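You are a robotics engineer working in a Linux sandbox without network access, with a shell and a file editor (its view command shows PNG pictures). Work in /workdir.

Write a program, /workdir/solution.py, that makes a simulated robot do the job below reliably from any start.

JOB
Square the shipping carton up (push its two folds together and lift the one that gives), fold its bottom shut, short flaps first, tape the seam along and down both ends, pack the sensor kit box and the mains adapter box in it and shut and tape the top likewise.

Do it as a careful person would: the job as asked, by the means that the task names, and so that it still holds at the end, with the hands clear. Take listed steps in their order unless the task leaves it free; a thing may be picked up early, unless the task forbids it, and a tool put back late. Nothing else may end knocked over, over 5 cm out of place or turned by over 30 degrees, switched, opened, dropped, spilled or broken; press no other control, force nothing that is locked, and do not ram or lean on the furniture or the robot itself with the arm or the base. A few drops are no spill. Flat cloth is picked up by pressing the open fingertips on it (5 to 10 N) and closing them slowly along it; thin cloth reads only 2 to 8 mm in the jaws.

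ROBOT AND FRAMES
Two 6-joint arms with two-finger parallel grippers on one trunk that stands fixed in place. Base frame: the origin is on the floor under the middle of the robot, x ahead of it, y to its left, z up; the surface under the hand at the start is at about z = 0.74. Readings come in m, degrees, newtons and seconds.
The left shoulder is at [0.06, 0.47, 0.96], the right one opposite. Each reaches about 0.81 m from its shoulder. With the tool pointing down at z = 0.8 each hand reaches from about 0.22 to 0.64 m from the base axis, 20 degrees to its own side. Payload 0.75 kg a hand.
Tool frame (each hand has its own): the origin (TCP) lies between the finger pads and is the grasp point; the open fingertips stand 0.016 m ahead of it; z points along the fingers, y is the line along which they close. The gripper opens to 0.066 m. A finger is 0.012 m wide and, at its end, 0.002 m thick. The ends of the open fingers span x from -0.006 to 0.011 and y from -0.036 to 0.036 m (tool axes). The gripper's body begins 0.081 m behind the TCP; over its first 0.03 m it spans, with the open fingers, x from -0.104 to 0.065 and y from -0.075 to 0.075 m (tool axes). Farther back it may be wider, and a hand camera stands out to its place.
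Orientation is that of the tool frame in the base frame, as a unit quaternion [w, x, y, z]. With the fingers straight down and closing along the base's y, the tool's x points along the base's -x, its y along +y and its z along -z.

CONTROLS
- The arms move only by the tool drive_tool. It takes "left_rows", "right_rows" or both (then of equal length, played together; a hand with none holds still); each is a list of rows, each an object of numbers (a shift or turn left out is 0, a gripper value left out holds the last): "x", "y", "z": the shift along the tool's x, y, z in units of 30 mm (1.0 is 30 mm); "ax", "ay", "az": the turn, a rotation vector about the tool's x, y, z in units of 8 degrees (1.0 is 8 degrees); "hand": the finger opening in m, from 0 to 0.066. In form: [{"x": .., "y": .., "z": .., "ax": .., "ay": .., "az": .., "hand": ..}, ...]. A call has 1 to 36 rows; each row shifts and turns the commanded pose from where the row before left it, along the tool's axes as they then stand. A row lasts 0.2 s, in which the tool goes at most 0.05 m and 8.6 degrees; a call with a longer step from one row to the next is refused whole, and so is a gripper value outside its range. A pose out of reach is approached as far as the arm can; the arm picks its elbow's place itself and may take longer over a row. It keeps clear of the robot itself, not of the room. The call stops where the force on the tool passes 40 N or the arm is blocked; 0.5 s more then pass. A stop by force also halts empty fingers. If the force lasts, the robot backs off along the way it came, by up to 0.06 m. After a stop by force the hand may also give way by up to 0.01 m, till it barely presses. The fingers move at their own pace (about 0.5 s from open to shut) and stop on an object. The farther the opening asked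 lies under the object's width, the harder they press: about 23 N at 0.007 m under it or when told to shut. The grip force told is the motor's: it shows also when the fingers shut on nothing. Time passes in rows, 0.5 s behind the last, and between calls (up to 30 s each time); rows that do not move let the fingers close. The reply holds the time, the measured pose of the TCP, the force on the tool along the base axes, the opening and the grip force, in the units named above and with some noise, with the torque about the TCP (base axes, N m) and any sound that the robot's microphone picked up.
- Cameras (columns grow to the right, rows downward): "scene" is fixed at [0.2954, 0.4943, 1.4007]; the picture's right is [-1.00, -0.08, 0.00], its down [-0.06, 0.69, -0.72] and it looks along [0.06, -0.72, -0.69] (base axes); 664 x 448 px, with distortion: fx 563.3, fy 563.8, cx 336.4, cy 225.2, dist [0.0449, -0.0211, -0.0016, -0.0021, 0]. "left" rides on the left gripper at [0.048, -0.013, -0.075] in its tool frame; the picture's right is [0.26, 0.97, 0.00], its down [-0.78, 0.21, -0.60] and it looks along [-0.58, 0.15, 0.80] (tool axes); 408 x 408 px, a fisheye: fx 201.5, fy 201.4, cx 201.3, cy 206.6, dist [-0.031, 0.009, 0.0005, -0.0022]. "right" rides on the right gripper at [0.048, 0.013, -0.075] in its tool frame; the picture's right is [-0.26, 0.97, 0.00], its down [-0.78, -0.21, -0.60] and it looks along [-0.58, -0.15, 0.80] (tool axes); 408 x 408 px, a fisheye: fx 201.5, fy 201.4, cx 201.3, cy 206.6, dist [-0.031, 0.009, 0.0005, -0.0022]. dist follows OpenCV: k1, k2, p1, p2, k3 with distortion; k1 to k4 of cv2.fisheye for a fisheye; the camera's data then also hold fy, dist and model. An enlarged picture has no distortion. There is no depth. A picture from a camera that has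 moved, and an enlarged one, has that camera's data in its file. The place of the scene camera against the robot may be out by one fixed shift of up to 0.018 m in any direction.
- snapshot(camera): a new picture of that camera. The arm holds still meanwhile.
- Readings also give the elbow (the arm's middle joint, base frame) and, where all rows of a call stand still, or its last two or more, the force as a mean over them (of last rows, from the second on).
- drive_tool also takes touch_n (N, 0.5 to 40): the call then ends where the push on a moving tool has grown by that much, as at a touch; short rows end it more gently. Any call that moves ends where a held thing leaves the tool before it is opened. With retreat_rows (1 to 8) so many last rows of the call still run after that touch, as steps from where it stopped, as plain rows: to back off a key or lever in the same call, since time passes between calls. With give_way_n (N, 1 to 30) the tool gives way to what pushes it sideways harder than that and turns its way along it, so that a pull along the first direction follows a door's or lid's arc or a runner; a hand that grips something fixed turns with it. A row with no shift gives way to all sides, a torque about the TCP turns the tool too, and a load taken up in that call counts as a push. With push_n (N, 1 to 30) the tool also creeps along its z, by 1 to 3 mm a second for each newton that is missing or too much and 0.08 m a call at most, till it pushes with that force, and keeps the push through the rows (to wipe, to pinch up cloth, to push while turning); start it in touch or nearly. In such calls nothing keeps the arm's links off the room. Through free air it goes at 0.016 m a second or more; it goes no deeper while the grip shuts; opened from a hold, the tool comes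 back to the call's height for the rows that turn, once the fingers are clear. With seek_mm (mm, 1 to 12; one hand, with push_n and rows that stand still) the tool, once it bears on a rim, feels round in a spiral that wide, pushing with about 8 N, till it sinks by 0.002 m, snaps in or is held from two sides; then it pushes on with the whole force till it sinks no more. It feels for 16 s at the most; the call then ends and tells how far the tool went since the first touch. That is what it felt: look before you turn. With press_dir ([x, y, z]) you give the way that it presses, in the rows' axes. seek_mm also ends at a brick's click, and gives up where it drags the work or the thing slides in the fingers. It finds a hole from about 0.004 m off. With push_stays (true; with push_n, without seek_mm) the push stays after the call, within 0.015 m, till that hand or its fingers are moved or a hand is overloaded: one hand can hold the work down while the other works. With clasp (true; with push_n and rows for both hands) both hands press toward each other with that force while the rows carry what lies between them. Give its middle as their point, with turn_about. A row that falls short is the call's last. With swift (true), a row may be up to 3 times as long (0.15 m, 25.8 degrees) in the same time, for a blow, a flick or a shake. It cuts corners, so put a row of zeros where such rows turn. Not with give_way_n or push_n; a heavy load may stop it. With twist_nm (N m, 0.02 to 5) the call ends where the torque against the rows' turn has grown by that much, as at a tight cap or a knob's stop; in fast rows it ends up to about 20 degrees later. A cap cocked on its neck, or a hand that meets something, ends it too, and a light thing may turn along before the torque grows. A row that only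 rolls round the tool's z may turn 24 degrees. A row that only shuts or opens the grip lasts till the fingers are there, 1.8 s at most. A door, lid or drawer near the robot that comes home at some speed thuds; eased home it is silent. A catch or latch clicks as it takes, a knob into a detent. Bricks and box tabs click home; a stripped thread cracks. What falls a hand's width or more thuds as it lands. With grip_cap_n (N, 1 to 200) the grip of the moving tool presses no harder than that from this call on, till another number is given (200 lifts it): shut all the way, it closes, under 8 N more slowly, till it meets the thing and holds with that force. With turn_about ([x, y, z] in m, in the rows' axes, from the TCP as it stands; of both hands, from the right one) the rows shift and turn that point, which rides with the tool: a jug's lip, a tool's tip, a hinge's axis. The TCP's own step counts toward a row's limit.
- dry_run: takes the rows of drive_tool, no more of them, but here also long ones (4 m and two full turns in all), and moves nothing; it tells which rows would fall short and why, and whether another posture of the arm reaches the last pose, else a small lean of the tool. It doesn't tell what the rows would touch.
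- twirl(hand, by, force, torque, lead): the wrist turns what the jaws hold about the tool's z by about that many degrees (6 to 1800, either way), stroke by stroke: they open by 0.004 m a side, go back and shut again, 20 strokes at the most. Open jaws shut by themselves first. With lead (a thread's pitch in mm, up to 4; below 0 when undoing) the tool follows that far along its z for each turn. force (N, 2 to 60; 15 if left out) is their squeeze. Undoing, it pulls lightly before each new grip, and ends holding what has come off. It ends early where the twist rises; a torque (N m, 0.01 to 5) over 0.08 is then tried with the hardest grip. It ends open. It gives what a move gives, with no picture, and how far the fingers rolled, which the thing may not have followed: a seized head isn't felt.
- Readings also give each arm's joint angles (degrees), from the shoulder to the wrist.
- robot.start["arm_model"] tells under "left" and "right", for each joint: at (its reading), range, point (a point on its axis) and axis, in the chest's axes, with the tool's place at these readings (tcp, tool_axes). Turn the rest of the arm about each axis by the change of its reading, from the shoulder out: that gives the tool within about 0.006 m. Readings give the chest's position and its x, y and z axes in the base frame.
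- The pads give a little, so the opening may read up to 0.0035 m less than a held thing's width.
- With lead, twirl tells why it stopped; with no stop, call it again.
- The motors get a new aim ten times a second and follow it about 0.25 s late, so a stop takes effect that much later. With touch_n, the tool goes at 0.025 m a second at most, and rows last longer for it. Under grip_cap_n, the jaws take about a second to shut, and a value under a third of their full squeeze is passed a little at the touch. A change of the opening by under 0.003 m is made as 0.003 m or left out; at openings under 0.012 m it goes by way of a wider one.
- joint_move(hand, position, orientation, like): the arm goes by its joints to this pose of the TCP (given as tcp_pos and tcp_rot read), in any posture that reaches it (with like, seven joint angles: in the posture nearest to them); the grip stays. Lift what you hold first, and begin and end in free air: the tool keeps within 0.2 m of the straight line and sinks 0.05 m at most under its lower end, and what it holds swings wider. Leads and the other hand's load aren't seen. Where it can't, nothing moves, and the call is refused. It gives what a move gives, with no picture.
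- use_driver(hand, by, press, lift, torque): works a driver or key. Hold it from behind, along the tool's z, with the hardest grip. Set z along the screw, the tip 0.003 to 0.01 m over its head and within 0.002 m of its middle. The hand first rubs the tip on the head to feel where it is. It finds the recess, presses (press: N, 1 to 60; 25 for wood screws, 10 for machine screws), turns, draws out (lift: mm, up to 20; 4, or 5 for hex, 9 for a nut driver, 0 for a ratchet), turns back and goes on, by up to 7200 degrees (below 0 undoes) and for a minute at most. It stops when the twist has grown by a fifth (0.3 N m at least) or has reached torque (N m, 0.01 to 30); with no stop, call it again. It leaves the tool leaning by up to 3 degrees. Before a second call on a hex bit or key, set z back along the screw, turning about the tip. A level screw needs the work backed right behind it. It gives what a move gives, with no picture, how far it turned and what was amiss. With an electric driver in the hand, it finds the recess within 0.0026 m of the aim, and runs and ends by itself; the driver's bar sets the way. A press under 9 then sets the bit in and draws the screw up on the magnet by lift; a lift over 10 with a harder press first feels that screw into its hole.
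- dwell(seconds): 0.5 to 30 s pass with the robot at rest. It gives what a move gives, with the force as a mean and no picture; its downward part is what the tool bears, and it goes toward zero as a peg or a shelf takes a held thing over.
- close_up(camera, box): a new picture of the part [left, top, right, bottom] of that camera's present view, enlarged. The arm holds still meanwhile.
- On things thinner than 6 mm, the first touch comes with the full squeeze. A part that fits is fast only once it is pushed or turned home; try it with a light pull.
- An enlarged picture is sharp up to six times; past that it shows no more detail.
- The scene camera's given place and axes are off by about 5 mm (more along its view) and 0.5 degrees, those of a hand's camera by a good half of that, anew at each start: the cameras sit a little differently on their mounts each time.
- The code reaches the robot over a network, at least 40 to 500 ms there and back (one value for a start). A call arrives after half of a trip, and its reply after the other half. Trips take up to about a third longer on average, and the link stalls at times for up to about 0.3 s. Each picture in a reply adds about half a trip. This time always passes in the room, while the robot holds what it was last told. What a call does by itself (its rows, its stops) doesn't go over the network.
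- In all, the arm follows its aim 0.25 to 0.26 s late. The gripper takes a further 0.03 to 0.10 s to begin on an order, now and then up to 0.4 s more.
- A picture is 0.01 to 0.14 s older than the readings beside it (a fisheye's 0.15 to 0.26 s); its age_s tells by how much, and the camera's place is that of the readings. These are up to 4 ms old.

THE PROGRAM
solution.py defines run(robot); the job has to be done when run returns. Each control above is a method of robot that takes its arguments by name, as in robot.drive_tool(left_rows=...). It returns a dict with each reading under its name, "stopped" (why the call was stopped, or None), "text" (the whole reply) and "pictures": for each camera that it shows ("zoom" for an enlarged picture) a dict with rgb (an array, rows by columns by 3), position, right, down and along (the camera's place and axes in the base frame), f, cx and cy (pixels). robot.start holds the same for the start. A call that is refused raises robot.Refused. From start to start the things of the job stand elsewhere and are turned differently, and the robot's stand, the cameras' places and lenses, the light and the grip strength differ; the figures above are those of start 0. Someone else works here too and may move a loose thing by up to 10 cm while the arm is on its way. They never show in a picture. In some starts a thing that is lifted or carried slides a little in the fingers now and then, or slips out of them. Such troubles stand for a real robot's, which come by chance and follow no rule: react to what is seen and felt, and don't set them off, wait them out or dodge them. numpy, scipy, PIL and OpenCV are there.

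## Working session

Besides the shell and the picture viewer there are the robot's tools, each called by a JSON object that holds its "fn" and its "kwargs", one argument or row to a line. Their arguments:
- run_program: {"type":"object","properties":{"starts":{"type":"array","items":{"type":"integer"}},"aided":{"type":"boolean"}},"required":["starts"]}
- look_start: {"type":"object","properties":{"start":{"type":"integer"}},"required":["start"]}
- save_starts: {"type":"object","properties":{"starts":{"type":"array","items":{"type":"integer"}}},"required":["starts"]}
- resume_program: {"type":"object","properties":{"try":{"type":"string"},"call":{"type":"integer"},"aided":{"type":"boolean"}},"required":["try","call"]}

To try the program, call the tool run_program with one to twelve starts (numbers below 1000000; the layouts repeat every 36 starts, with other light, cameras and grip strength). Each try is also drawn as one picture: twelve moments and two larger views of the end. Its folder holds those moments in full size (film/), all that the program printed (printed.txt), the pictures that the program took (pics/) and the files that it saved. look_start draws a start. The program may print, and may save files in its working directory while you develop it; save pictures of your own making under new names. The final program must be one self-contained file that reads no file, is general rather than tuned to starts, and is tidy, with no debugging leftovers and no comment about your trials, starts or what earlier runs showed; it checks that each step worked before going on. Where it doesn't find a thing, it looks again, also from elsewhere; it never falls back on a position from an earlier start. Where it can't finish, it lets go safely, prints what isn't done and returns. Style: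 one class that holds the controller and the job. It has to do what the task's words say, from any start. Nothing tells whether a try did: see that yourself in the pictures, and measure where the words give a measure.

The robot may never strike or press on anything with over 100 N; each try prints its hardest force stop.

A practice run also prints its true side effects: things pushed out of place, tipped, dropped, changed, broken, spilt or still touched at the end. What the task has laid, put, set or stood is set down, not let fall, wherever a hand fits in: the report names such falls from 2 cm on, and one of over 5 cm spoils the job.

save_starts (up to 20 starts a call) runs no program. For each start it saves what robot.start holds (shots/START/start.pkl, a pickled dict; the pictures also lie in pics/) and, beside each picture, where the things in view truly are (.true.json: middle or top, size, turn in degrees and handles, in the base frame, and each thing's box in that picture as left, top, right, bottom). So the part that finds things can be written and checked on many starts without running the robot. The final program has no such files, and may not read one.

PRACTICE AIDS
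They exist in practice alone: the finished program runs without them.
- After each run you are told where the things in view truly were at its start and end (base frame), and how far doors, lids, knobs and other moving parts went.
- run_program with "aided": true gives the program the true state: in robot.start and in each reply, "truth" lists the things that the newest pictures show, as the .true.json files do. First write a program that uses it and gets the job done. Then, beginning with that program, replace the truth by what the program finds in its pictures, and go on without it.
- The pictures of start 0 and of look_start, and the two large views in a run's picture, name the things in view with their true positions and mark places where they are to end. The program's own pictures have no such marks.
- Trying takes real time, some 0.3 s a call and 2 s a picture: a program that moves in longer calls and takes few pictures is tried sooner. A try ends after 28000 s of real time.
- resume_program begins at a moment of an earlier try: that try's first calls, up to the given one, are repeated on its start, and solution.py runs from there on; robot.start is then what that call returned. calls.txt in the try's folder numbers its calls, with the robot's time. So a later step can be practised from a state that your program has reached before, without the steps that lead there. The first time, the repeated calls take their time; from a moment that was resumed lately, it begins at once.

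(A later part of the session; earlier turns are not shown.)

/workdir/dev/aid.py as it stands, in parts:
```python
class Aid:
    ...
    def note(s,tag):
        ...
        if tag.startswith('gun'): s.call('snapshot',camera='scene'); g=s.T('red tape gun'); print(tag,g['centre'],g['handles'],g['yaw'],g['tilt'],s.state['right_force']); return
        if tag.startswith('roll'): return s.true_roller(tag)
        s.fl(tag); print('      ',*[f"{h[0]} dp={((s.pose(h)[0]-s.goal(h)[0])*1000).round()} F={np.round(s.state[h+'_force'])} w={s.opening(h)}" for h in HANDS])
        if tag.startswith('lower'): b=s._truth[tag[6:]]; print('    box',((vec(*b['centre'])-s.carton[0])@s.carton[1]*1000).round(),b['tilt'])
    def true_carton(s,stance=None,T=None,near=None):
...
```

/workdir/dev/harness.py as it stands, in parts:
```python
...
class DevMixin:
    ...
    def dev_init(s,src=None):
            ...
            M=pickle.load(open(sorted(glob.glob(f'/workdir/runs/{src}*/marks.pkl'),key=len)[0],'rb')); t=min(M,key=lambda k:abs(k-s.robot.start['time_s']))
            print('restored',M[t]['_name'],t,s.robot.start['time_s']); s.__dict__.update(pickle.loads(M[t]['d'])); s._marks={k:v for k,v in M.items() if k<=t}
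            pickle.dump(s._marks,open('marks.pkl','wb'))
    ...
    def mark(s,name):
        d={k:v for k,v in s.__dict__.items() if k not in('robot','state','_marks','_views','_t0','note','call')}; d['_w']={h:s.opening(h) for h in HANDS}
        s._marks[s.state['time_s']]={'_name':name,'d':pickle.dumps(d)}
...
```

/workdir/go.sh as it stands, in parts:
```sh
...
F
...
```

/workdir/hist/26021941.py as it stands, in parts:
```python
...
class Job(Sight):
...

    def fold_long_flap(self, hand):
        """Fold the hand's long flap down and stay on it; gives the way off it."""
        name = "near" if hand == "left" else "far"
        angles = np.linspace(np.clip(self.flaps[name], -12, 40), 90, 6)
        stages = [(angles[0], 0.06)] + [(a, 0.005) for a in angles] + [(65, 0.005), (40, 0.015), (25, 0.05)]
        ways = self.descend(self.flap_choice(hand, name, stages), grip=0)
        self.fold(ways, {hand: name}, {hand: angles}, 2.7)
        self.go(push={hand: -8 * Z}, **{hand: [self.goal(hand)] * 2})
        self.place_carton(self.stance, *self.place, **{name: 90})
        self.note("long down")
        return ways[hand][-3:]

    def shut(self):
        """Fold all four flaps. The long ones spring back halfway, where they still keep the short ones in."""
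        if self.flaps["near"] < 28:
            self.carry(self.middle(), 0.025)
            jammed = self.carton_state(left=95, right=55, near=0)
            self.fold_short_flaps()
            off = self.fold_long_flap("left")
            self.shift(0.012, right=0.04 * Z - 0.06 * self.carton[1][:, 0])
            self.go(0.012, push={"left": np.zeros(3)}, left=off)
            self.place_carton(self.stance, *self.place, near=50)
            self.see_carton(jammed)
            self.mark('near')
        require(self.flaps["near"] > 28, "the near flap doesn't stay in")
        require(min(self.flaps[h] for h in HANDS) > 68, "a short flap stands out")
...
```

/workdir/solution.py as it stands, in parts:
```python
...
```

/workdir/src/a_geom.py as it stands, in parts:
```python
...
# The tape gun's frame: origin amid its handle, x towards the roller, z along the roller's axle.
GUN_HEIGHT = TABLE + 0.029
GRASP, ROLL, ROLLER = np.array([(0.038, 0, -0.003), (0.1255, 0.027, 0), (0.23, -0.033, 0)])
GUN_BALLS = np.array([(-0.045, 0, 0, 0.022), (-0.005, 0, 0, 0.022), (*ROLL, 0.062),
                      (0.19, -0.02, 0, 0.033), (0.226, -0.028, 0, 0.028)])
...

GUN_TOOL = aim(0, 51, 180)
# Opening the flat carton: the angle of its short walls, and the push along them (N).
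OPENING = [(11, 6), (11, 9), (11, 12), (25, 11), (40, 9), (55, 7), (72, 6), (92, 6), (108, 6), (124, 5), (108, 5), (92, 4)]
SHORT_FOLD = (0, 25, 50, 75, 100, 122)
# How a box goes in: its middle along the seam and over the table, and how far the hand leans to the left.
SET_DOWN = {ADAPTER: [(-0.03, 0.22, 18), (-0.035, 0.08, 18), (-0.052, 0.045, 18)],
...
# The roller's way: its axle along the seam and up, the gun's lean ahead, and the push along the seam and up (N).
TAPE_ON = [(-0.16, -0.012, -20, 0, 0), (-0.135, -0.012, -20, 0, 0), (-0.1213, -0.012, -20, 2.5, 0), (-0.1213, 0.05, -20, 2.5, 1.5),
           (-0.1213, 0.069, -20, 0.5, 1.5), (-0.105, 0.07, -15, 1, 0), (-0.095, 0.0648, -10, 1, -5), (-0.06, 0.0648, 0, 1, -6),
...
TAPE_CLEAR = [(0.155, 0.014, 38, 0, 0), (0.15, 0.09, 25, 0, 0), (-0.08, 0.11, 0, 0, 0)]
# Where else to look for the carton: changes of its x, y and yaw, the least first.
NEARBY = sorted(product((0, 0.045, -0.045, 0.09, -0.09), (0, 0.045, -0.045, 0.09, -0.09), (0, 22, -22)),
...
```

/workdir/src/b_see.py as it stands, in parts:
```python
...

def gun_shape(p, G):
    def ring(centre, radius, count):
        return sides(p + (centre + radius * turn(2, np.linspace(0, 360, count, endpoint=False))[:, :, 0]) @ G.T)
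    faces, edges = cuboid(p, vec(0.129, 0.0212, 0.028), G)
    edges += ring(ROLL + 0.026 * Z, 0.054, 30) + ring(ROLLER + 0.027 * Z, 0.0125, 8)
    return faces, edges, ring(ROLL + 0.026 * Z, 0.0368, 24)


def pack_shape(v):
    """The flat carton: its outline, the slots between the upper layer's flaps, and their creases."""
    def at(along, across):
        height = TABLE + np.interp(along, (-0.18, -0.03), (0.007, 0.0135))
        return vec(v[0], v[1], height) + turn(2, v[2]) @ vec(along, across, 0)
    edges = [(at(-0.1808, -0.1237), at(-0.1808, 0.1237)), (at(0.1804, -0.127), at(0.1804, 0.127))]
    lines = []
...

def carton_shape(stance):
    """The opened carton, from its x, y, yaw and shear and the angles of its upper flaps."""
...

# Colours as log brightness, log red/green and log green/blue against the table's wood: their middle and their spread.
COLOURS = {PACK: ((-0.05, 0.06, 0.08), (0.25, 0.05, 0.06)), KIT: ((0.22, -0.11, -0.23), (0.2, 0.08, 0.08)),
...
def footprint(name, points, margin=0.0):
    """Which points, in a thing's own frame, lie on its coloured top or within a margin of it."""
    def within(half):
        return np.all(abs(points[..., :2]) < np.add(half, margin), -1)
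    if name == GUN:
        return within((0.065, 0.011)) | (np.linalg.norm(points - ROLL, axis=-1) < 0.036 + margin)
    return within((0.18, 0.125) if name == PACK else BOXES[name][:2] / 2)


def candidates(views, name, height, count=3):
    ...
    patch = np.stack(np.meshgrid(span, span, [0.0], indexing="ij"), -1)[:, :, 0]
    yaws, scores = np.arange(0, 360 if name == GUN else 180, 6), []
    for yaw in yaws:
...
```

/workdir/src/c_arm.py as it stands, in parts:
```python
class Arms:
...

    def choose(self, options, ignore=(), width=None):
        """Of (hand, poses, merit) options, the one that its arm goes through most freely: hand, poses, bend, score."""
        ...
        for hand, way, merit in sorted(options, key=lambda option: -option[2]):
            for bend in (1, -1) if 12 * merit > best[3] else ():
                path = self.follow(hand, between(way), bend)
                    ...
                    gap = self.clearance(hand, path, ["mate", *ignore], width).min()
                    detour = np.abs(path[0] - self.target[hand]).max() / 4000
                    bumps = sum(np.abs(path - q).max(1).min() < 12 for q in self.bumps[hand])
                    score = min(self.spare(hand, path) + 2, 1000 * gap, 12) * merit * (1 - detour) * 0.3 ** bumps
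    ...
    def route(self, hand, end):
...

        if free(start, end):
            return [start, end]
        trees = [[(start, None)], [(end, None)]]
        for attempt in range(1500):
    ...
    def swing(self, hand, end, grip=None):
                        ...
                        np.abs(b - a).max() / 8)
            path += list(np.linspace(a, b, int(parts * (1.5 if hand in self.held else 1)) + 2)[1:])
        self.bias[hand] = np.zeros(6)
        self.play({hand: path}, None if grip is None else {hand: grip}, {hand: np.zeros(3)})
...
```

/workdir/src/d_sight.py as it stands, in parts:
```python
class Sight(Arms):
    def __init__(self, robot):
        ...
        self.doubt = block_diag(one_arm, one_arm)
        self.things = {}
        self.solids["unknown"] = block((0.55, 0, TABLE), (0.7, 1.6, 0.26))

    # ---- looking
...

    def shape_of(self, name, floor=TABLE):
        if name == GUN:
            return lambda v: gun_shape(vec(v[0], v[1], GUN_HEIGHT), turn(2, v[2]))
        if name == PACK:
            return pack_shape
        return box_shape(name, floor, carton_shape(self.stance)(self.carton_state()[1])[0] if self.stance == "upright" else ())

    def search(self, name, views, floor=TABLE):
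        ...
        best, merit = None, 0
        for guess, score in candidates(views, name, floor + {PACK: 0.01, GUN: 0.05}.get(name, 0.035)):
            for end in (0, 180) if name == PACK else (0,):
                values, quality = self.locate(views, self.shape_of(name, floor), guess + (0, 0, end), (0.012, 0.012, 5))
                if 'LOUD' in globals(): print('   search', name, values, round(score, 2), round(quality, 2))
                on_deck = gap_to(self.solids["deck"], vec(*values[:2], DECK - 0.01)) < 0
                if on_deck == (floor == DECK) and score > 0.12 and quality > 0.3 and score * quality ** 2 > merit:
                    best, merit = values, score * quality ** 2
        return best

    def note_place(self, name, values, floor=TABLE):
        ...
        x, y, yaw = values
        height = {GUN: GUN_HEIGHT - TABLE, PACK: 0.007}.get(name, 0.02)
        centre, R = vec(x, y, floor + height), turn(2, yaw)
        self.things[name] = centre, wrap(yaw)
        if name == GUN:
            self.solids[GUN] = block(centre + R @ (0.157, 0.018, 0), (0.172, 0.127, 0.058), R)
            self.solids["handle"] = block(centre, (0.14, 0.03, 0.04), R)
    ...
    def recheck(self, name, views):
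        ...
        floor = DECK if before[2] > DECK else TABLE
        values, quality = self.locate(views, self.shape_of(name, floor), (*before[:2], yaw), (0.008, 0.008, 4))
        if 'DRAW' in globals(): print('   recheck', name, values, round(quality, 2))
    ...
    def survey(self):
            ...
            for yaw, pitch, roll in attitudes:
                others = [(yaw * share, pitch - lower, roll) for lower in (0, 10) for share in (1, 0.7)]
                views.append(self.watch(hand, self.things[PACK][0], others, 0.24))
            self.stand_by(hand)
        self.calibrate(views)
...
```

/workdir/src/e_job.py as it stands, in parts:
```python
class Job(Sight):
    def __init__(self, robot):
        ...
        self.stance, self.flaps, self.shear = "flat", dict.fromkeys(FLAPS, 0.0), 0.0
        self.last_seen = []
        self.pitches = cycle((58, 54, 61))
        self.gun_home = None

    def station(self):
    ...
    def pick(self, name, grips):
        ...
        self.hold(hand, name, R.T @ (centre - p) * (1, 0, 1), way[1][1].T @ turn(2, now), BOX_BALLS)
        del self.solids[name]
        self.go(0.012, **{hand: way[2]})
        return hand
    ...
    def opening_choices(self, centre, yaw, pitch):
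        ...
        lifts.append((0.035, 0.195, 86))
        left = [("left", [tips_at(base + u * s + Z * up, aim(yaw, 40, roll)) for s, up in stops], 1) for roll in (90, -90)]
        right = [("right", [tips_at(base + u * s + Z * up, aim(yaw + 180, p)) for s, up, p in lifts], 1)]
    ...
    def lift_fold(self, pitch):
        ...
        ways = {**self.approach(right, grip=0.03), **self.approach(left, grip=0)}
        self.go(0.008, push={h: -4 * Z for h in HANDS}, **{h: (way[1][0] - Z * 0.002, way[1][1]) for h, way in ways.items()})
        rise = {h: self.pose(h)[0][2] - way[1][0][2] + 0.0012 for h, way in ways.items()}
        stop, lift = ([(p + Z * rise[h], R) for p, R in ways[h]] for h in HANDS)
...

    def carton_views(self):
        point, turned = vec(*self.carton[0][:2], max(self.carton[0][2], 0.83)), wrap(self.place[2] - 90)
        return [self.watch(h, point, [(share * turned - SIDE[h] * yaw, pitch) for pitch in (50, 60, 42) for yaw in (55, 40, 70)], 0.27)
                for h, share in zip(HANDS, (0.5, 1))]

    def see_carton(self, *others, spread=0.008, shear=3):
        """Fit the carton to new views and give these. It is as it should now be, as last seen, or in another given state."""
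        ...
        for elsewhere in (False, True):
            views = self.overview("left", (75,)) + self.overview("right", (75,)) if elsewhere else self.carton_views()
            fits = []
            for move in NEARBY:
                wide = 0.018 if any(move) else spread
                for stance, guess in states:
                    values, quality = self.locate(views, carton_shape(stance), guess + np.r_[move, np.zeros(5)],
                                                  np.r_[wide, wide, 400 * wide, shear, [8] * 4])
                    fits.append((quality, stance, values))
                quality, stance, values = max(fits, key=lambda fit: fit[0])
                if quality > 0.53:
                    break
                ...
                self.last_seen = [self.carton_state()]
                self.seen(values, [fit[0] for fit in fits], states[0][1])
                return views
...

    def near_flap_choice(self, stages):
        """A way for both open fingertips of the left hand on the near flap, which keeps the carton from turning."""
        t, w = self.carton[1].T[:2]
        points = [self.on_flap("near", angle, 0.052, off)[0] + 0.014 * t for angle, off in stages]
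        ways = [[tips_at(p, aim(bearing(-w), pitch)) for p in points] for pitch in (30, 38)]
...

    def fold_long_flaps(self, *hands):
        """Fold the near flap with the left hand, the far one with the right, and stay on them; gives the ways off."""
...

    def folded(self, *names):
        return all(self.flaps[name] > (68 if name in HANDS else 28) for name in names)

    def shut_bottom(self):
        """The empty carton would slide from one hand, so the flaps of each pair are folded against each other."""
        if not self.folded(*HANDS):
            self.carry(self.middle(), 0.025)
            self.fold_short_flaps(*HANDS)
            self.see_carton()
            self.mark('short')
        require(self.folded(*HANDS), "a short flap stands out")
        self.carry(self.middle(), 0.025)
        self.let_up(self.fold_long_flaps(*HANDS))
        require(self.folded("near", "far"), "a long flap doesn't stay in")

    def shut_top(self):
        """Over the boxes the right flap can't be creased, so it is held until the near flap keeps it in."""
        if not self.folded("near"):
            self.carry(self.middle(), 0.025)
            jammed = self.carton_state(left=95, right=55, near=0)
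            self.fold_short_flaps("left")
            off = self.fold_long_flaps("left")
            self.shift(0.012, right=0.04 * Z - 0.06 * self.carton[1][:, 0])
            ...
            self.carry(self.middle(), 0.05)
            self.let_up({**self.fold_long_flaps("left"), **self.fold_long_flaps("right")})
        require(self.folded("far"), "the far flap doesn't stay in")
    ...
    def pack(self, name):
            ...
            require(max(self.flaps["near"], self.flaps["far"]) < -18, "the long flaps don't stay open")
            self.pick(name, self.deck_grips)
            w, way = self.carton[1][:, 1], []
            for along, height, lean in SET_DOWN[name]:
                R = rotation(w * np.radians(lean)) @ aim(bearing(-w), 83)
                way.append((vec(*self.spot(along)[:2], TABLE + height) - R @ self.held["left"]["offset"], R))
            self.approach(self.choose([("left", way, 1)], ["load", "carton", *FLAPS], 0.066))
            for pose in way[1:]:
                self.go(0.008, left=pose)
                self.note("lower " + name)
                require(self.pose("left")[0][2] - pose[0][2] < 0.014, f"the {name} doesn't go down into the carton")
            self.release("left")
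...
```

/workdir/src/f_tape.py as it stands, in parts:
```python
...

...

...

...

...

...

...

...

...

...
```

View /workdir/tmp/m.png

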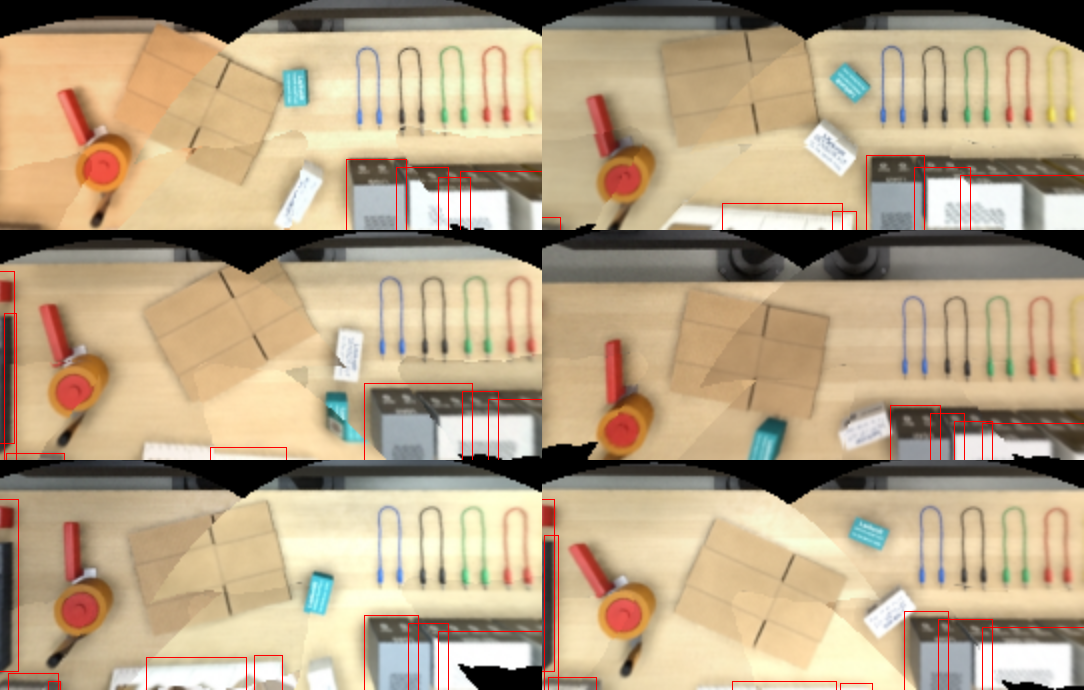

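```bash
cd /workdir && cp -r src old/src_094 && python - <<'E'
exec(open('tmp/ed.py').read())
sub(A,[('''GUN_HEIGHT = TABLE + 0.029
GRASP, ROLL, ROLLER = np.array([(0.038, 0, -0.003), (0.1255, 0.027, 0), (0.23, -0.033, 0)])
''','''TAIL, GRASP, ROLL, ROLLER = np.array([(-0.042, 0, 0), (0.038, 0, -0.003), (0.1255, 0.027, 0), (0.23, -0.033, 0)])
NOSE = np.array([0.244, 0, -0.028])
'''),
('''GUN_TOOL = aim(0, 51, 180)
''','''GUN_TOOL = aim(0, 51, 180)
# How the gun can lie: its axes at yaw 0, and its handle's height over the table.
LIES = {"face up": (np.eye(3), 0.029), "face down": (turn(0, 180), 0.029),
        "on its roll": (turn(1, -21) @ turn(0, -90), 0.033), "on its roller": (turn(1, -7) @ turn(0, 90), 0.018)}
''')])
swap(A,'TAPE_ON = ','# Where else','''TAPE_START = [(-0.16, 0.003, -20, 0, 0), (-0.135, 0.003, -20, 0, 0), (-0.1213, 0.003, -20, 2.5, 0), (-0.1213, 0.025, -20, 2.5, 1.5)]
TAPE_ON = [(-0.1213, 0.05, -20, 2.5, 1.5), (-0.1213, 0.069, -20, 0.5, 1.5), (-0.105, 0.07, -15, 1, 0),
           (-0.095, 0.0648, -10, 1, -5), (-0.06, 0.0648, 0, 1, -6), (-0.02, 0.0648, 15, 1, -6)]
TAPE_OFF = [(0.01, 0.0648, 19, 1, -6), (0.04, 0.0648, 23, 0.5, -5.5), (0.07, 0.0648, 28, 0.5, -5), (0.097, 0.0648, 38, 0, -4),
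            (0.111, 0.065, 46, 0, -2), (0.1218, 0.056, 53, -1, -0.5), (0.1213, 0.049, 58, -4.5, 0), (0.1213, 0.038, 62, -4.5, 0)]
TAPE_END = [(0.1213, 0.028, 62, -4.5, 0), (0.1213, 0.019, 62, -4.5, 0)]
TAPE_CUT = [(0.1213, 0.012, 62, -4.5, 0), (0.1213, 0.013, 52, -4, 0), (0.1213, 0.014, 44, -4, 0), (0.1213, 0.014, 37, -3, 0)]
TAPE_CLEAR = [(0.155, 0.019, 38, 0, 0), (0.15, 0.09, 25, 0, 0), (-0.08, 0.11, 0, 0, 0)]
''')
swap(B,'def gun_shape','def pack_shape','''def gun_shape(p, G):
    """The tape gun: its handle, the rims of its roll and its roller, and the dark core of the roll."""
    def ring(centre, radius, count):
        return p + (centre + radius * turn(2, np.linspace(0, 360, count, endpoint=False))[:, :, 0]) @ G.T
    faces, edges = cuboid(p, vec(0.129, 0.0212, 0.028), G)
    lines, waist, half = [], ring(ROLL, 0.052, 12), 0.026 * G[:, 2]
    faces += [plate(a - half, b - a, 2 * half) for a, b in sides(waist)] + [waist[k::3] for k in range(3)]
    for side in (Z, -Z):
        edges += sides(ring(ROLL + 0.026 * side, 0.054, 30)) + sides(ring(ROLLER + 0.027 * side, 0.0125, 8))
        lines += sides(ring(ROLL + 0.026 * side, 0.0368, 24))
    return faces, edges, lines


''')
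swap(B,'def carton_shape','# Colours as','''def shut_shape(stance):
    def shape(v):
        height = MIDDLE_HEIGHT[stance] + HIGH_HINGE + SKIN - TABLE
        return *cuboid(vec(v[0], v[1], TABLE + height / 2), vec(2 * (LONG + SKIN), 2 * (WIDE + SKIN), height), turn(2, v[2])), []
    return shape


def carton_shape(stance):
    """The opened carton, from its x, y, yaw and shear and the angles of its upper flaps."""
    def shape(v):
        centre, C = carton_frame(stance, *v[:4])
        faces, edges = [], []
        for (name, out), angle in zip(FLAPS.items(), v[4:]):
            hinge, (along, away, off) = flap_frame(name, angle)[0], flap_frame(name, angle)[1].T
            half = abs(along @ (LONG, WIDE, 0))
            depth = 2 * hinge[2] + (SKIN if stance == "upright" else FLAP)
            wall = plate(hinge + out * SKIN - along * (half + SKIN), 2 * along * (half + SKIN), -Z * depth)
            flap = plate(hinge + off * SKIN / 2 - along * (half - 0.003), 2 * along * (half - 0.003), away * FLAP)
            faces += [wall, flap]
            edges += sides(wall)[2:] + sides(flap)
        return centre + np.array(faces) @ C.T, list(centre + np.array(edges) @ C.T), []
    return shape


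''')
sub(B,[('''    def within(half):
        return np.all(abs(points[..., :2]) < np.add(half, margin), -1)
    if name == GUN:
        return within((0.065, 0.011)) | (np.linalg.norm(points - ROLL, axis=-1) < 0.036 + margin)
    return within((0.18, 0.125) if name == PACK else BOXES[name][:2] / 2)
''','''    half = BOXES[name][:2] / 2 if name in BOXES else vec(0.18, 0.125) if name == PACK else vec(0.065, 0.012)
    return np.all(abs(points[..., :2]) < half + margin, -1)
'''),('np.arange(0, 360 if name == GUN else 180, 6)','np.arange(0, 180, 6)'),
('''"""Which points, in a thing's own frame, lie on its coloured top or within a margin of it."""''','''"""Which points, in a thing's own frame, lie on its coloured top (the gun's handle) or within a margin of it."""''')])
sub(C,[('''    def choose(self, options, ignore=(), width=None):''','''    def choose(self, options, ignore=(), width=None, bends=(1, -1)):'''),
('for bend in (1, -1) if 12 * merit > best[3] else ():','for bend in bends if 12 * merit > best[3] else ():'),
('''                    detour = np.abs(path[0] - self.target[hand]).max() / 4000
''','''                    detour = np.abs(path[0] - self.target[hand]).max() / (600 if hand in self.held else 4000)
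'''),
('''        if free(start, end):
            return [start, end]
''','''        line = [blend(self.forward(hand, start), self.forward(hand, end), t) for t in np.linspace(0, 1, 17)]
        arcs = (self.follow(hand, [(p + Z * lift * np.sin(np.pi * k / 16), R) for k, (p, R) in enumerate(line)], np.sign(end[4]))
                for lift in (0, 0.03, 0.06, 0.1, 0.14) if hand in self.held and start[4] * end[4] > 0)
        for corners in (*arcs, [start, end]):
            if corners is not None and all(map(free, corners, corners[1:])):
                return corners
'''),
('''            path += list(np.linspace(a, b, int(parts * (1.5 if hand in self.held else 1)) + 2)[1:])
''','''            path += list(np.linspace(a, b, int(parts * (1.3 if hand in self.held else 1)) + 2)[1:])
''')])
sub(S,[('''        self.things = {}
''','''        self.things = {}
        self.lie = "face up"
'''),
('''    def shape_of(self, name, floor=TABLE):
        if name == GUN:
            return lambda v: gun_shape(vec(v[0], v[1], GUN_HEIGHT), turn(2, v[2]))
''','''    def shape_of(self, name, floor, lie):
        if name == GUN:
            axes, height = LIES[lie]
            return lambda v: gun_shape(vec(v[0], v[1], TABLE + height), turn(2, v[2]) @ axes)
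'''),
('''        for guess, score in candidates(views, name, floor + {PACK: 0.01, GUN: 0.05}.get(name, 0.035)):
            for end in (0, 180) if name == PACK else (0,):
                values, quality = self.locate(views, self.shape_of(name, floor), guess + (0, 0, end), (0.012, 0.012, 5))
''','''        for guess, score in candidates(views, name, floor + (0.01 if name == PACK else 0.037)):
            for end, lie in product((0,) if name in BOXES else (0, 180), LIES if name == GUN else [self.lie]):
                values, quality = self.locate(views, self.shape_of(name, floor, lie), guess + (0, 0, end), (0.012, 0.012, 5))
'''),
("print('   search', name, values,","print('   search', name, lie, values,"),
('''                    best, merit = values, score * quality ** 2
''','''                    best, merit, self.lie = values, score * quality ** 2, lie
'''),
('''        height = {GUN: GUN_HEIGHT - TABLE, PACK: 0.007}.get(name, 0.02)
        centre, R = vec(x, y, floor + height), turn(2, yaw)
        self.things[name] = centre, wrap(yaw)
        if name == GUN:
''','''        height = {GUN: LIES[self.lie][1], PACK: 0.007}.get(name, 0.02)
        centre, R = vec(x, y, floor + height), turn(2, yaw)
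        self.things[name] = centre, wrap(yaw)
        if name == GUN:
            R = R @ LIES[self.lie][0]
'''),
('self.locate(views, self.shape_of(name, floor), (*before','self.locate(views, self.shape_of(name, floor, self.lie), (*before'),
('''                others = [(yaw * share, pitch - lower, roll) for lower in (0, 10) for share in (1, 0.7)]
                views.append(self.watch(hand, self.things[PACK][0], others, 0.24))
''','''                others = [(yaw * share, pitch - lower, roll) for lower in (0, 10, 20) for share in (1, 0.7, 0.45)]
                with suppress(Trouble):
                    views.append(self.watch(hand, self.things[PACK][0], others, 0.24))
''')])
E
cat > tmp/g7.py <<'E'
exec(open('/workdir/tmp/t1.py').read())
del DRAW
import time
for run in sys.argv[1:]:
    d=load(run,'survey'); V=pickle.load(open(f'/workdir/runs/{run}/views.pkl','rb'))
    V=[d.placed(dict(v,colour=v['colour'].astype('f4')+12)) for v in V]
    res=[]; _l=d.locate
    def loc(*a):
        r=_l(*a); res.append(r[1]); return r
    d.locate=loc; t=time.time(); d.find(GUN,V[:4]); print(run,d.lie,d.err(GUN),np.round(res[:8],2),round(max(res[8:]),2),f'{time.time()-t:.1f}s')
E
python -W ignore tmp/g7.py 094_start1 094_start0 094_start3 094_start7 094_start12 094_start30 094_start24
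```

```text
094_start1 face up tape g err [14. -5.] 1.0 [0.82 0.29 0.29 0.29 0.29 0.29 0.2  0.17] 0.25 5.4s
094_start0 face up tape g err [5. 1.] 0.1 [0.73 0.3  0.26 0.33 0.21 0.24 0.17 0.18] 0.74 3.8s
094_start3 face up tape g err [17. -3.] 1.3 [0.79 0.26 0.31 0.32 0.32 0.31 0.21 0.23] 0.3 4.1s
094_start7 face up tape g err [11.  4.] 0.1 [0.72 0.37 0.32 0.35 0.17 0.22 0.15 0.14] 0.73 3.9s
094_start12 face up tape g err [ 4. -5.] 0.9 [0.86 0.31 0.37 0.31 0.33 0.35 0.27 0.25] 0.38 3.8s
094_start30 face up tape g err [ 3. -4.] -0.0 [0.82 0.29 0.33 0.39 0.4  0.35 0.25 0.28] 0.37 5.6s
094_start24 face up tape g err [-1. -3.] 0.3 [0.8  0.2  0.26 0.25 0.32 0.29 0.26 0.27] 0.35 5.9s
```

```bash
cd /workdir && python - <<'E'
exec(open('tmp/ed.py').read())
sub(S,[('score > 0.12 and quality > 0.3 and','score > 0.12 and quality > (0.48 if name == GUN else 0.3) and'),
('''        return box_shape(name, floor, carton_shape(self.stance)(self.carton_state()[1])[0] if self.stance == "upright" else ())''',
 '''        return box_shape(name, floor, carton_shape(self.stance)(self.carton_state()[1])[0] if self.stance == "upright" else ())''')])
sub(J,[('''        self.last_seen = []
        self.pitches = cycle((58, 54, 61))
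        self.gun_home = None
''','''        self.last_seen = []
        self.pitches = cycle((58, 54, 61))
        self.gun_home, self.strip_laid, self.steer = None, False, 0.0
'''),
('aim(yaw, 40, roll)','aim(yaw, 42, roll)'),
('''        self.go(0.008, push={h: -4 * Z for h in HANDS}, **{h: (way[1][0] - Z * 0.002, way[1][1]) for h, way in ways.items()})
''','''        self.go(0.012, **{h: (way[1][0] + Z * 0.012, way[1][1]) for h, way in ways.items()})
        self.go(0.002, push={h: -4 * Z for h in HANDS}, **{h: (way[1][0] - Z * 0.002, way[1][1]) for h, way in ways.items()})
'''),
('''    def see_carton(self, *others, spread=0.008, shear=3):''','''    def fit_carton(self, views, stance, guess, spread, shear=3):
        """The carton's state near a guess, and the share of its outline that shows there."""
        shape = (shut_shape if min(guess[-2:]) > 80 else carton_shape)(stance)
        values, quality = self.locate(views, shape, guess, np.r_[spread, spread, 400 * spread, shear, [8] * 4])
        return values, quality * any(in_sight(view, vec(*values[:2], MIDDLE_HEIGHT[stance])) for view in views)

    def confirm_carton(self, hand):
        values, quality = self.fit_carton(self.carton_views(hand), *self.carton_state(), 0.008)
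        if 'DRAW' in globals(): print('   confirm', ((values[:3] - self.place) * (1000, 1000, 1)).round(), round(quality, 2))
        require(quality > 0.42 and np.linalg.norm(values[:2] - self.place[:2]) < 0.02, "the carton has been moved")

    def see_carton(self, *others, spread=0.008, shear=3):'''),
('''    def carton_views(self):''','''    def carton_views(self, *hands):'''),
('''        return [self.watch(h, point, [(share * turned - SIDE[h] * yaw, pitch) for pitch in (50, 60, 42) for yaw in (55, 40, 70)], 0.27)
                for h, share in zip(HANDS, (0.5, 1))]
''','''        return [self.watch(h, point, [(turned / (1 + (h == "left")) - SIDE[h] * yaw, pitch)
                                      for pitch in (50, 60, 42) for yaw in (55, 40, 70)], 0.27) for h in hands]
'''),
('if elsewhere else self.carton_views()','if elsewhere else self.carton_views(*HANDS)'),
('''                wide = 0.018 if any(move) else spread
                for stance, guess in states:
                    values, quality = self.locate(views, carton_shape(stance), guess + np.r_[move, np.zeros(5)],
                                                  np.r_[wide, wide, 400 * wide, shear, [8] * 4])
                    fits.append((quality, stance, values))
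                quality, stance, values = max(fits, key=lambda fit: fit[0])
''','''                for stance, guess in states:
                    moved = guess + np.r_[move, np.zeros(5)]
                    fits.append((stance, *self.fit_carton(views, stance, moved, 0.018 if any(move) else spread, shear)))
                stance, values, quality = max(fits, key=lambda fit: fit[2])
'''),
('self.seen(values, [fit[0] for fit in fits], states[0][1])','self.seen(values, [fit[2] for fit in fits], states[0][1])'),
('''    def near_flap_choice(self, stages):''','''    def near_flap_choice(self, stages, radius=0.052):'''),
('self.on_flap("near", angle, 0.052, off)[0] + 0.014 * t','self.on_flap("near", angle, radius, off)[0] + 0.014 * t'),
('''                require(self.pose("left")[0][2] - pose[0][2] < 0.014,''','''                require(self.pose("left")[0][2] - pose[0][2] < 0.02,'''),
('''            self.approach(self.choose([("left", way, 1)], ["load", "carton", *FLAPS], 0.066))
''','''            self.approach(self.choose([("left", way, 1)], ["load", "carton", *FLAPS], 0.066))
'''),
('''            self.pick(name, self.deck_grips)
''','''            self.pick(name, self.deck_grips)
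            self.confirm_carton("right")
''')])
swap(J,'    def fold_long_flaps','    def folded','''    def fold_long_flap(self, hand):
        """Fold the near flap with the left hand or the far one with the right, and stay on it; gives the way off."""
        name = "near" if hand == "left" else "far"
        angles = np.linspace(np.clip(self.flaps[name] - 15, -12, 30), 90, 6)
        stages = [(angles[0], 0.04)] + [(a, 0.005) for a in angles] + [(65, 0.005), (40, 0.015), (25, 0.05)]
        choice = self.near_flap_choice(stages) if hand == "left" else self.flap_choice(hand, name, stages)
        ways = self.descend(choice, grip=0.066 * (hand == "left"))
        self.fold(ways, {hand: name}, {hand: angles}, 2.7)
        self.go(push={hand: -8 * Z}, **{hand: [self.goal(hand)] * 2})
        self.place_carton(self.stance, *self.place, **{name: 90})
        self.note("long down")
        return {hand: ways[hand][-3:]}

    def let_up(self, ways, *others):
        """Leave the long flaps. They spring back halfway, where they still keep the short ones in."""
        self.go(0.012, push={h: np.zeros(3) for h in ways}, **ways)
        place, names = self.place, ["near" if h == "left" else "far" for h in ways]
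        self.place_carton(self.stance, *place, **dict.fromkeys(names, 50))
        self.see_carton(*others)
        if np.linalg.norm(self.place[:2] - place[:2]) > 0.03:
            self.place_carton(self.stance, *self.place, **dict.fromkeys(names, 15))
            self.last_seen = [self.carton_state(**{name: 0}) for name in names]
            raise Trouble("the carton slid away under a flap")

''')
swap(J,'    def shut_bottom','    def shut_top','''    def shut_bottom(self):
        """The empty carton slides easily, so one hand always backs it against the other."""
        if not self.folded(*HANDS):
            self.carry(self.middle(), 0.025)
            self.fold_short_flaps(*HANDS)
            self.see_carton()
            self.mark('short')
        require(self.folded(*HANDS), "a short flap stands out")
        self.carry(self.middle(), 0.025)
        clear, backing = self.descend(self.near_flap_choice([(0, 0.04), (0, 0)], -0.015), grip=0.066)["left"]
        self.go(0.008, left=backing)
        off = self.fold_long_flap("right")
        self.go(0.015, left=clear)
        self.let_up({**off, **self.fold_long_flap("left")})
        require(self.folded("near", "far"), "a long flap doesn't stay in")

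''')
sub(J,[('off = self.fold_long_flaps("left")','off = self.fold_long_flap("left")'),
('{**self.fold_long_flaps("left"), **self.fold_long_flaps("right")}','{**self.fold_long_flap("left"), **self.fold_long_flap("right")}')])

swap(T,'    # ---- taping','    def holding_choice','''    # ---- the tape gun

    def gun_choice(self, centre, yaw):
        G = turn(2, yaw)
        options = [("right", [(centre + G @ GRASP + Z * up, turn(2, skew) @ G @ GUN_TOOL) for up in (0.06, 0, 0.06)],
                    0.9 ** abs(skew)) for skew in (0, 3, -3, 6, -6, 9, -9)]
        return self.choose(options, [GUN, "handle", "table", "load"], 0.06, bends=(1,))

    def hold_gun(self, offset, axes):
        self.gun_in_hand = offset, axes
        self.hold("right", GUN, offset, axes, GUN_BALLS)
        self.working_point["right"] = offset + axes @ ROLLER

    def see_gun_in_hand(self):
        """Measure where the gun's origin and its axes lie in the tool's frame."""
        view = dict(self.look("right"), slopes=np.zeros((6, 12)))
        (p, R), (offset, axes) = self.pose("right"), self.gun_in_hand

        def held(v):
            spin = axes @ rotation(np.radians(v[3:]))
            return offset + axes @ (v[:3] + GRASP) - spin @ GRASP, spin

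        values, quality = self.locate([view], lambda v: gun_shape(p + R @ held(v)[0], R @ held(v)[1]),
                                      np.zeros(6), (0.005, 0.001, 0.004, 1.5, 6, 2))
        if 'DRAW' in globals(): self._hand = values * (1000, 1000, 1000, 1, 1, 1), quality
        return held(values) if quality > 0.45 else self.gun_in_hand

    def close_on_handle(self, way):
        self.go(0.015, right=blend(way[0], way[1], 0.6))
        self.settle("right")
        self.go(0.01, right=way[1])
        self.settle("right")
        self.grip(right=0)
        if abs(self.opening("right") - 0.0215) > 0.004:
            self.release("right", 0.06)
            raise Trouble("the grip on the tape gun missed")
        del self.solids[GUN], self.solids["handle"]

    def take_gun(self):
        for _ in range(4):
            self.approach(self.gun_choice(*self.things[GUN]), grip=0.06)
            if self.recheck(GUN, [self.look("right")]) < 0.02:
                break
        self.note("pick " + GUN)
        hand, way = self.gun_choice(*self.things[GUN])[:2]
        self.gun_home = self.gun_home or self.things[GUN]
        require(hand and self.lie == "face up", "the tape gun can't be gripped as it lies")
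        self.close_on_handle(way)
        self.hold_gun(-GUN_TOOL.T @ GRASP, GUN_TOOL.T)
        self.go(0.015, right=way[2])

    def return_gun(self):
        """Lay the gun back. Its head droops in the fingers, and is turned level again as it meets the table."""
        centre, yaw = self.gun_home
        way = self.approach(self.gun_choice(centre, yaw))["right"]
        self.note("gun over")
        self.go(0.008, right=way[1], push={"right": -2 * Z})
        self.release("right", 0.06)
        self.note_place(GUN, (*centre[:2], yaw))
        self.gun_home = None
        self.go(0.015, right=way[2], push={"right": np.zeros(3)})

    def lay_gun_flat(self):
        """Tip a gun that stands on its edge onto its side with a fingertip, face up if there is room."""
        centre, yaw = self.things[GUN]
        G = turn(2, yaw) @ LIES[self.lie][0]
        top = vec(*(centre + G @ ROLL)[:2], TABLE + 0.095)
        options = [("right", [tips_at(top + side * G[:, 2] * off + Z * up, aim(bearing(top - self.shoulder["right"]), pitch))
                              for off, up in ((0.055, 0.05), (0.055, 0), (-0.035, 0), (-0.035, 0.06))], merit)
                   for (side, merit), pitch in product(((1, 1), (-1, 0.3)), (80, 60, 45))]
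        way = self.approach(self.choose(options, [GUN, "handle"], 0), grip=0)["right"]
        self.go(0.008, right=way[1:])

    def hang_gun(self):
        """Lift the gun by the end of its handle, so that it swings down between the fingers."""
        for _ in range(2):
            centre, yaw = self.things[GUN]
            G = turn(2, yaw) @ LIES[self.lie][0]
            end, options = centre + G @ TAIL, []
            for back, pitch, inward in product((0, 180), (90, 72, 55), (0, 0.08, 0.16)):
                R, upright = aim(yaw + back, pitch), aim(yaw + back, 90)
                top = end + unit((self.shoulder["right"] + 0.3 * X - end) * (1, 1, 0)) * inward + Z * 0.29
                options.append(("right", [(end - 0.07 * R[:, 2], R), (end, R), (end + 0.2 * Z, R), (top, upright)], pitch / 90 - inward))
            way = self.approach(self.choose(options, [GUN, "handle", "table"], 0.06), grip=0.06)["right"]
            if self.recheck(GUN, [self.look("right")]) < 0.006:
                break
        self.close_on_handle(way)
        side = np.sign(G[:, 1] @ way[1][1][:, 1])
        axes = np.column_stack([Z, side * Y, -side * X])
        self.hold_gun(-axes @ TAIL, axes)
        self.go(0.012, right=way[2:])

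    def lay_hanging_gun(self):
        """Set the hanging gun's nose on the table near its place, and lower its handle so that it lies face up."""
        (centre, yaw), options = self.gun_home, []
        for nearer, turned in product((0.02, 0.06, 0.1), (0, 12, -12)):
            G = turn(2, yaw + turned)
            nose = centre + G @ (NOSE - nearer * X)
            R = G @ turn(1, 90) @ self.gun_in_hand[1].T
            way = [(nose + G @ turn(1, angle) @ (TAIL - NOSE) + Z * up, R)
                   for angle, up in ((85, 0.025), (85, 0), (70, 0), (52, 0), (34, 0), (16, 0), (0, 0), (0, 0.08))]
            options.append(("right", way, 1 - nearer - abs(turned) / 200))
        way = self.approach(self.choose(options, ["load", "table"], 0.06))["right"]
        self.note("gun hangs")
        self.go(0.01, right=way[1:-1], push={"right": -2 * Z})
        self.release("right", 0.06)
        self.go(0.015, right=way[-1], push={"right": np.zeros(3)})

    def put_gun_back(self):
        """Lay the gun back in its place, from the hand or from wherever it has fallen."""
        for _ in range(8):
            if not self.gun_home:
                return
            if "right" in self.held:
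                hanging = self.gun_in_hand[1][2, 0] > 0.99
                self.lay_hanging_gun() if hanging else self.return_gun()
                continue
            self.find(GUN, self.overview("right"))
            self.note("gun found")
            if not self.lie.startswith("face"):
                self.lay_gun_flat()
            elif self.lie == "face up" and self.gun_choice(*self.things[GUN])[3] > 3:
                self.take_gun()
            else:
                self.hang_gun()
        require(not self.gun_home, "the tape gun isn't back in its place")

    # ---- taping

    def roller_at(self, along, up, lean):
        """The right hand's pose with the roller's axle at a place over the seam and the handle leaning ahead."""
        t, w = self.carton[1].T[:2]
        offset, axes = self.gun_in_hand
        tool = rotation(w * np.radians(lean)) @ np.column_stack([-Z, -t, w]) @ axes.T
        return self.spot(along, self.steer, up) - tool @ (offset + axes @ ROLLER), tool

''')
swap(T,'    def taping_choice','    def taping_place','''    def taping_choice(self):
        way = [self.roller_at(*stage[:3]) for stage in TAPE_START + TAPE_ON + TAPE_OFF + TAPE_END + TAPE_CLEAR]
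        return self.choose([("right", way, 1)], ["carton", *FLAPS], 0.02, bends=(1,))

''')
swap(T,'    def lay_strip','    def cut','''    def follow_seam(self, stages):
        """Roll through stages, and steer the roller back to the seam after each; tells how far it ends beside it."""
        for stage in stages:
            self.roll([stage])
            (offset, axes), (p, R) = self.see_gun_in_hand(), self.pose("right")
            along, aside, _ = (p + R @ (offset + axes @ ROLLER) - self.carton[0]) @ self.carton[1]
            self.steer = np.clip(self.steer - 0.6 * aside, -0.02, 0.02)
            self.note(f"steer {aside * 1000:.0f} {self.steer * 1000:.0f}")
            require(along > stage[0] - 0.045, "the roller is stuck")
        return abs(aside)

    def lay_strip(self):
        """Lay one strip up the right end, along the seam and down the left end; tells whether it is in one piece."""
        self.approach(self.taping_choice(), exactly=False)
        self.confirm_carton("left")
        hold = self.approach(self.holding_choice(), grip=0.06)["left"]
        self.go(0.01, left=hold[1])
        self.go(0.008, left=hold[2], push={"left": -10 * Z})
        self.place_carton(self.stance, *self.place, near=90, far=90)
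        self.note("held")
        self.hold_gun(*self.see_gun_in_hand())
        self.roll(TAPE_START[:1])
        self.settle("right")
        self.follow_seam(TAPE_START[1:])
        self.heard = ""
        self.follow_seam(TAPE_ON)
        self.go(0.015, left=hold[3], push={"left": np.zeros(3)})
        self.go(0.015, {"left": 0}, left=hold[4:6])
        self.go(0.008, left=hold[6], push={"left": -11 * Z})
        self.mark('mid')
        self.follow_seam(TAPE_OFF)
        whole = "snap" not in self.heard
        for _ in range(3):
            if self.follow_seam(TAPE_END) < 0.009:
                break
        self.mark('laid')
        return whole

''')
swap(T,'    def tape(self)','    def succeeds','''    def tape(self):
        if not self.strip_laid:
            self.steer = 0.0
            self.carry(self.taping_place())
            self.mark('carried')
            self.take_gun()
            whole = self.lay_strip()
            self.cut()
            self.strip_laid = whole
        self.put_gun_back()
        views = self.see_carton()
        whole, self.strip_laid = self.strip_laid, False
        require(whole, "the tape was cut short")
        require(min(self.flaps["near"], self.flaps["far"]) > 68 and self.shows_tape(views), "the tape doesn't lie right")

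    # ---- the job

    def recover(self):
        """After a mishap, get both hands free and empty, and see how things stand."""
        lost = [(h, thing["name"]) for h, thing in self.held.items() if self.has_lost(h)]
        for hand, name in lost:
            self.release(hand)
        self.back_off()
        for hand in [h for h, thing in self.held.items() if thing["name"] in BOXES]:
            self.put_on_deck(hand)
        self.put_gun_back()
        if self.stance in ("inverted", "upright"):
            self.see_carton()
        for name in self.things.keys() & BOXES.keys() - self.solids.keys() - self.packed:
            self.find(name)

''')
sub(J,[('''        self.last_seen = []
        self.pitches''','''        self.last_seen, self.packed = [], set()
        self.pitches'''),
('''        del self.solids[name]
''','''        del self.solids[name]
''') if 0 else ('''isn't in the carton")
        del self.solids[name]''','''isn't in the carton")
        del self.solids[name]
        self.packed.add(name)''')])
sub('dev/aid.py',[('''        if tag.startswith('roll'): return s.true_roller(tag)
''','''        if tag.startswith('roll'): return s.true_roller(tag)
        if tag.startswith('steer'): print('        ',tag,' '.join(f'{x:.0f}' for x in s._hand[0]),round(s._hand[1],2)); return
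''')])
sub('dev/harness.py',[("s.__dict__.update(pickle.loads(M[t]['d']));","s.__dict__.update(pickle.loads(M[t]['d']));")])
E
./go.sh 098_start1 taped2 taped2 "roll steer"; cat runs/098_start1/solution.py | head -20; grep MARK runs/098_start1/log.txt runs/097_start1/log.txt
```

```text
exec(open('/workdir/dev/all.py').read())
def run(robot):
    d=D(robot); d.dev_init('094_start1'); d.verbose=('roll',)
    d.take_gun()
    note=d.note
    def n2(tag):
        note(tag)
        if tag.startswith('roll -0.02 '): d.mark('mid')
        if tag.startswith('roll 0.07 '): d.mark('edge')
    d.note=n2
    d.lay_strip(); d.cut()
    z=d.zoom(d.spot(0.115,0,0.03),45)['rgb']; cv2.imwrite(f'z.png',z[:,:,::-1])
    d.save()
runs/098_start1/log.txt:== MARK mid call 476 t=826.8 real=75
runs/098_start1/log.txt:== MARK edge call 481 t=838.6 real=94
runs/098_start1/log.txt:== MARK laid call 493 t=850.2 real=120
```

```bash
cd /workdir && python - <<'E'
exec(open('tmp/ed.py').read())
sub(T,[('''            require(along > stage[0] - 0.045, "the roller is stuck")
''','''            if along < stage[0] - 0.045:
                self.shift(0.012, right=0.14 * Z)
                raise Trouble("the roller is stuck")
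''')])
E
./go.sh 094_start1 taped2 taped2 "roll steer" "d.packed={KIT,ADAPTER}; d.succeeds=lambda w,f:(f(),1)"
```

```text
(no output)
```

{"fn": "resume_program", "kwargs": {
  "try": "098_start1",
  "call": 438,
  "aided": true
}}

```text
start 1: the program ran to its end; ended at 770 s after 0 calls; force stops 0; side effects: none; picture: runs/101_start1/film.png
truly, at the start (base frame, m): sensor kit box middle [0.577, 0.056, 0.76], turned 149.0 degrees; shipping carton inside top [0.36, -0.11, 0.818], turned -115.0 degrees; mains adapter box middle [0.334, 0.047, 0.76], turned 2.0 degrees; shipping carton back wall middle [0.337, -0.264, 0.751], turned to 178.0 degrees (shut 90.0, open 0.0); shipping carton left wall middle [0.414, -0.102, 0.748], turned to 2.0 degrees (shut 90.0, open 0.0); shipping carton back bottom flap middle [0.257, -0.227, 0.751], turned to 0.0 degrees (shut 90.0, open 0.0); shipping carton front bottom flap middle [0.32, -0.091, 0.742], turned to 0.0 degrees (shut 90.0, open 0.0); shipping carton back top flap middle [0.417, -0.302, 0.751], turned to 0.0 degrees (shut 90.0, open 0.0); shipping carton front top flap middle [0.481, -0.167, 0.742], turned to 0.0 degrees (shut 90.0, open 0.0); shipping carton left bottom flap middle [0.337, -0.065, 0.748], turned to 0.0 degrees (shut 90.0, open 0.0); shipping carton left top flap middle [0.49, -0.138, 0.748], turned to 0.0 degrees (shut 90.0, open 0.0); burnt power module middle [0.34, 0.84, 0.749], turned -84.0 degrees; red tape gun middle [0.473, -0.444, 0.769], turned 22.0 degrees; long thumb nut middle [0.34, 0.956, 0.797], turned -90.0 degrees; green patch plug middle [0.422, 0.454, 0.746], turned -90.0 degrees; green patch lead middle [0.313, 0.43, 0.743]
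truly, at the end (base frame, m): shipping carton middle [0.45, -0.1, 0.792], turned -55.0 degrees; mains adapter box middle [0.43, -0.192, 0.767], turned -145.0 degrees; shipping carton left top flap middle [0.351, -0.089, 0.837], turned to 93.3 degrees (shut 90.0, open 0.0); shipping carton back top flap middle [0.353, -0.176, 0.866], turned to 52.7 degrees (shut 90.0, open 0.0); shipping carton right top flap middle [0.427, -0.203, 0.84], turned to 88.8 degrees (shut 90.0, open 0.0); shipping carton left wall middle [0.327, -0.059, 0.792], turned to 87.4 degrees (shut 90.0, open 0.0); shipping carton front top flap middle [0.428, -0.115, 0.87], turned to 45.6 degrees (shut 90.0, open 0.0); shipping carton right wall middle [0.45, -0.234, 0.792], turned to 87.4 degrees (shut 90.0, open 0.0); shipping carton back wall middle [0.328, -0.193, 0.792], turned to 92.6 degrees (shut 90.0, open 0.0); red tape gun middle [0.475, -0.447, 0.769], turned 21.0 degrees; blue patch lead middle [0.313, 0.222, 0.743]; blue patch plug middle [0.422, 0.198, 0.746], turned -90.0 degrees; blue patch plug middle [0.422, 0.246, 0.746], turned -90.0 degrees
truly, parts that move: shipping carton back wall turns from 90 (shut) to 0 (open) degrees: 178 at the start, 92.6 to 178 on the way, 92.6 at the end; shipping carton left wall turns from 90 (shut) to 0 (open) degrees: 2 at the start, 2 to 87.4 on the way, 87.4 at the end; shipping carton back bottom flap turns from 90 (shut) to 0 (open) degrees: 0 at the start, 0 to 0 on the way, 0 at the end; shipping carton front bottom flap turns from 90 (shut) to 0 (open) degrees: 0 at the start, 0 to 0 on the way, 0 at the end; shipping carton back top flap turns from 90 (shut) to 0 (open) degrees: 0 at the start, 0 to 52.7 on the way, 52.7 at the end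; shipping carton front top flap turns from 90 (shut) to 0 (open) degrees: 0 at the start, 0 to 45.6 on the way, 45.6 at the end; shipping carton left bottom flap turns from 90 (shut) to 0 (open) degrees: 0 at the start, 0 to 0 on the way, 0 at the end; shipping carton left top flap turns from 90 (shut) to 0 (open) degrees: 0 at the start, 0 to 93.3 on the way, 93.3 at the end
```

```bash
cd /workdir && cat runs/101*/log.txt | cut -c1-200
```

```text
restored carried 770.1 770.2
   station [  0.39   -0.155 127.   ] 8
    d.packed={KIT,ADAPTER}; d.succeeds=lambda w,f:(f(),1)
                                                   ~^^
  File "/workdir/src/f_tape.py", line 249, in tape
    self.mark('carried')
    ~~~~~~~~~^^^^^^^^^^^
  File "/workdir/dev/harness.py", line 42, in mark
    s._marks[s.state['time_s']]={'_name':name,'d':pickle.dumps(d)}
                                                  ~~~~~~~~~~~~^^^
AttributeError: Can't get local object 'run.<locals>.<lambda>'
```

```bash
cd /workdir && sed -i "s/if k not in('robot','state','_marks','_views','_t0','note','call')}/if k not in('robot','state','_marks','_views','_t0','verbose') and not callable(v)}/" dev/harness.py && sed -i "s/s.__dict__.update(pickle.loads(M\[t\]\['d'\])); s._marks/s.__dict__.update(pickle.loads(M[t]['d'])); s._marks/" dev/harness.py && cat solution.py
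```

```text
exec(open('/workdir/dev/all.py').read())
def run(robot):
    d=D(robot); d.dev_init('094_start1'); d.verbose=tuple('roll steer'.split())
    d.packed={KIT,ADAPTER}; d.succeeds=lambda w,f:(f(),1)
    d.do('taped2','taped2')
    
```

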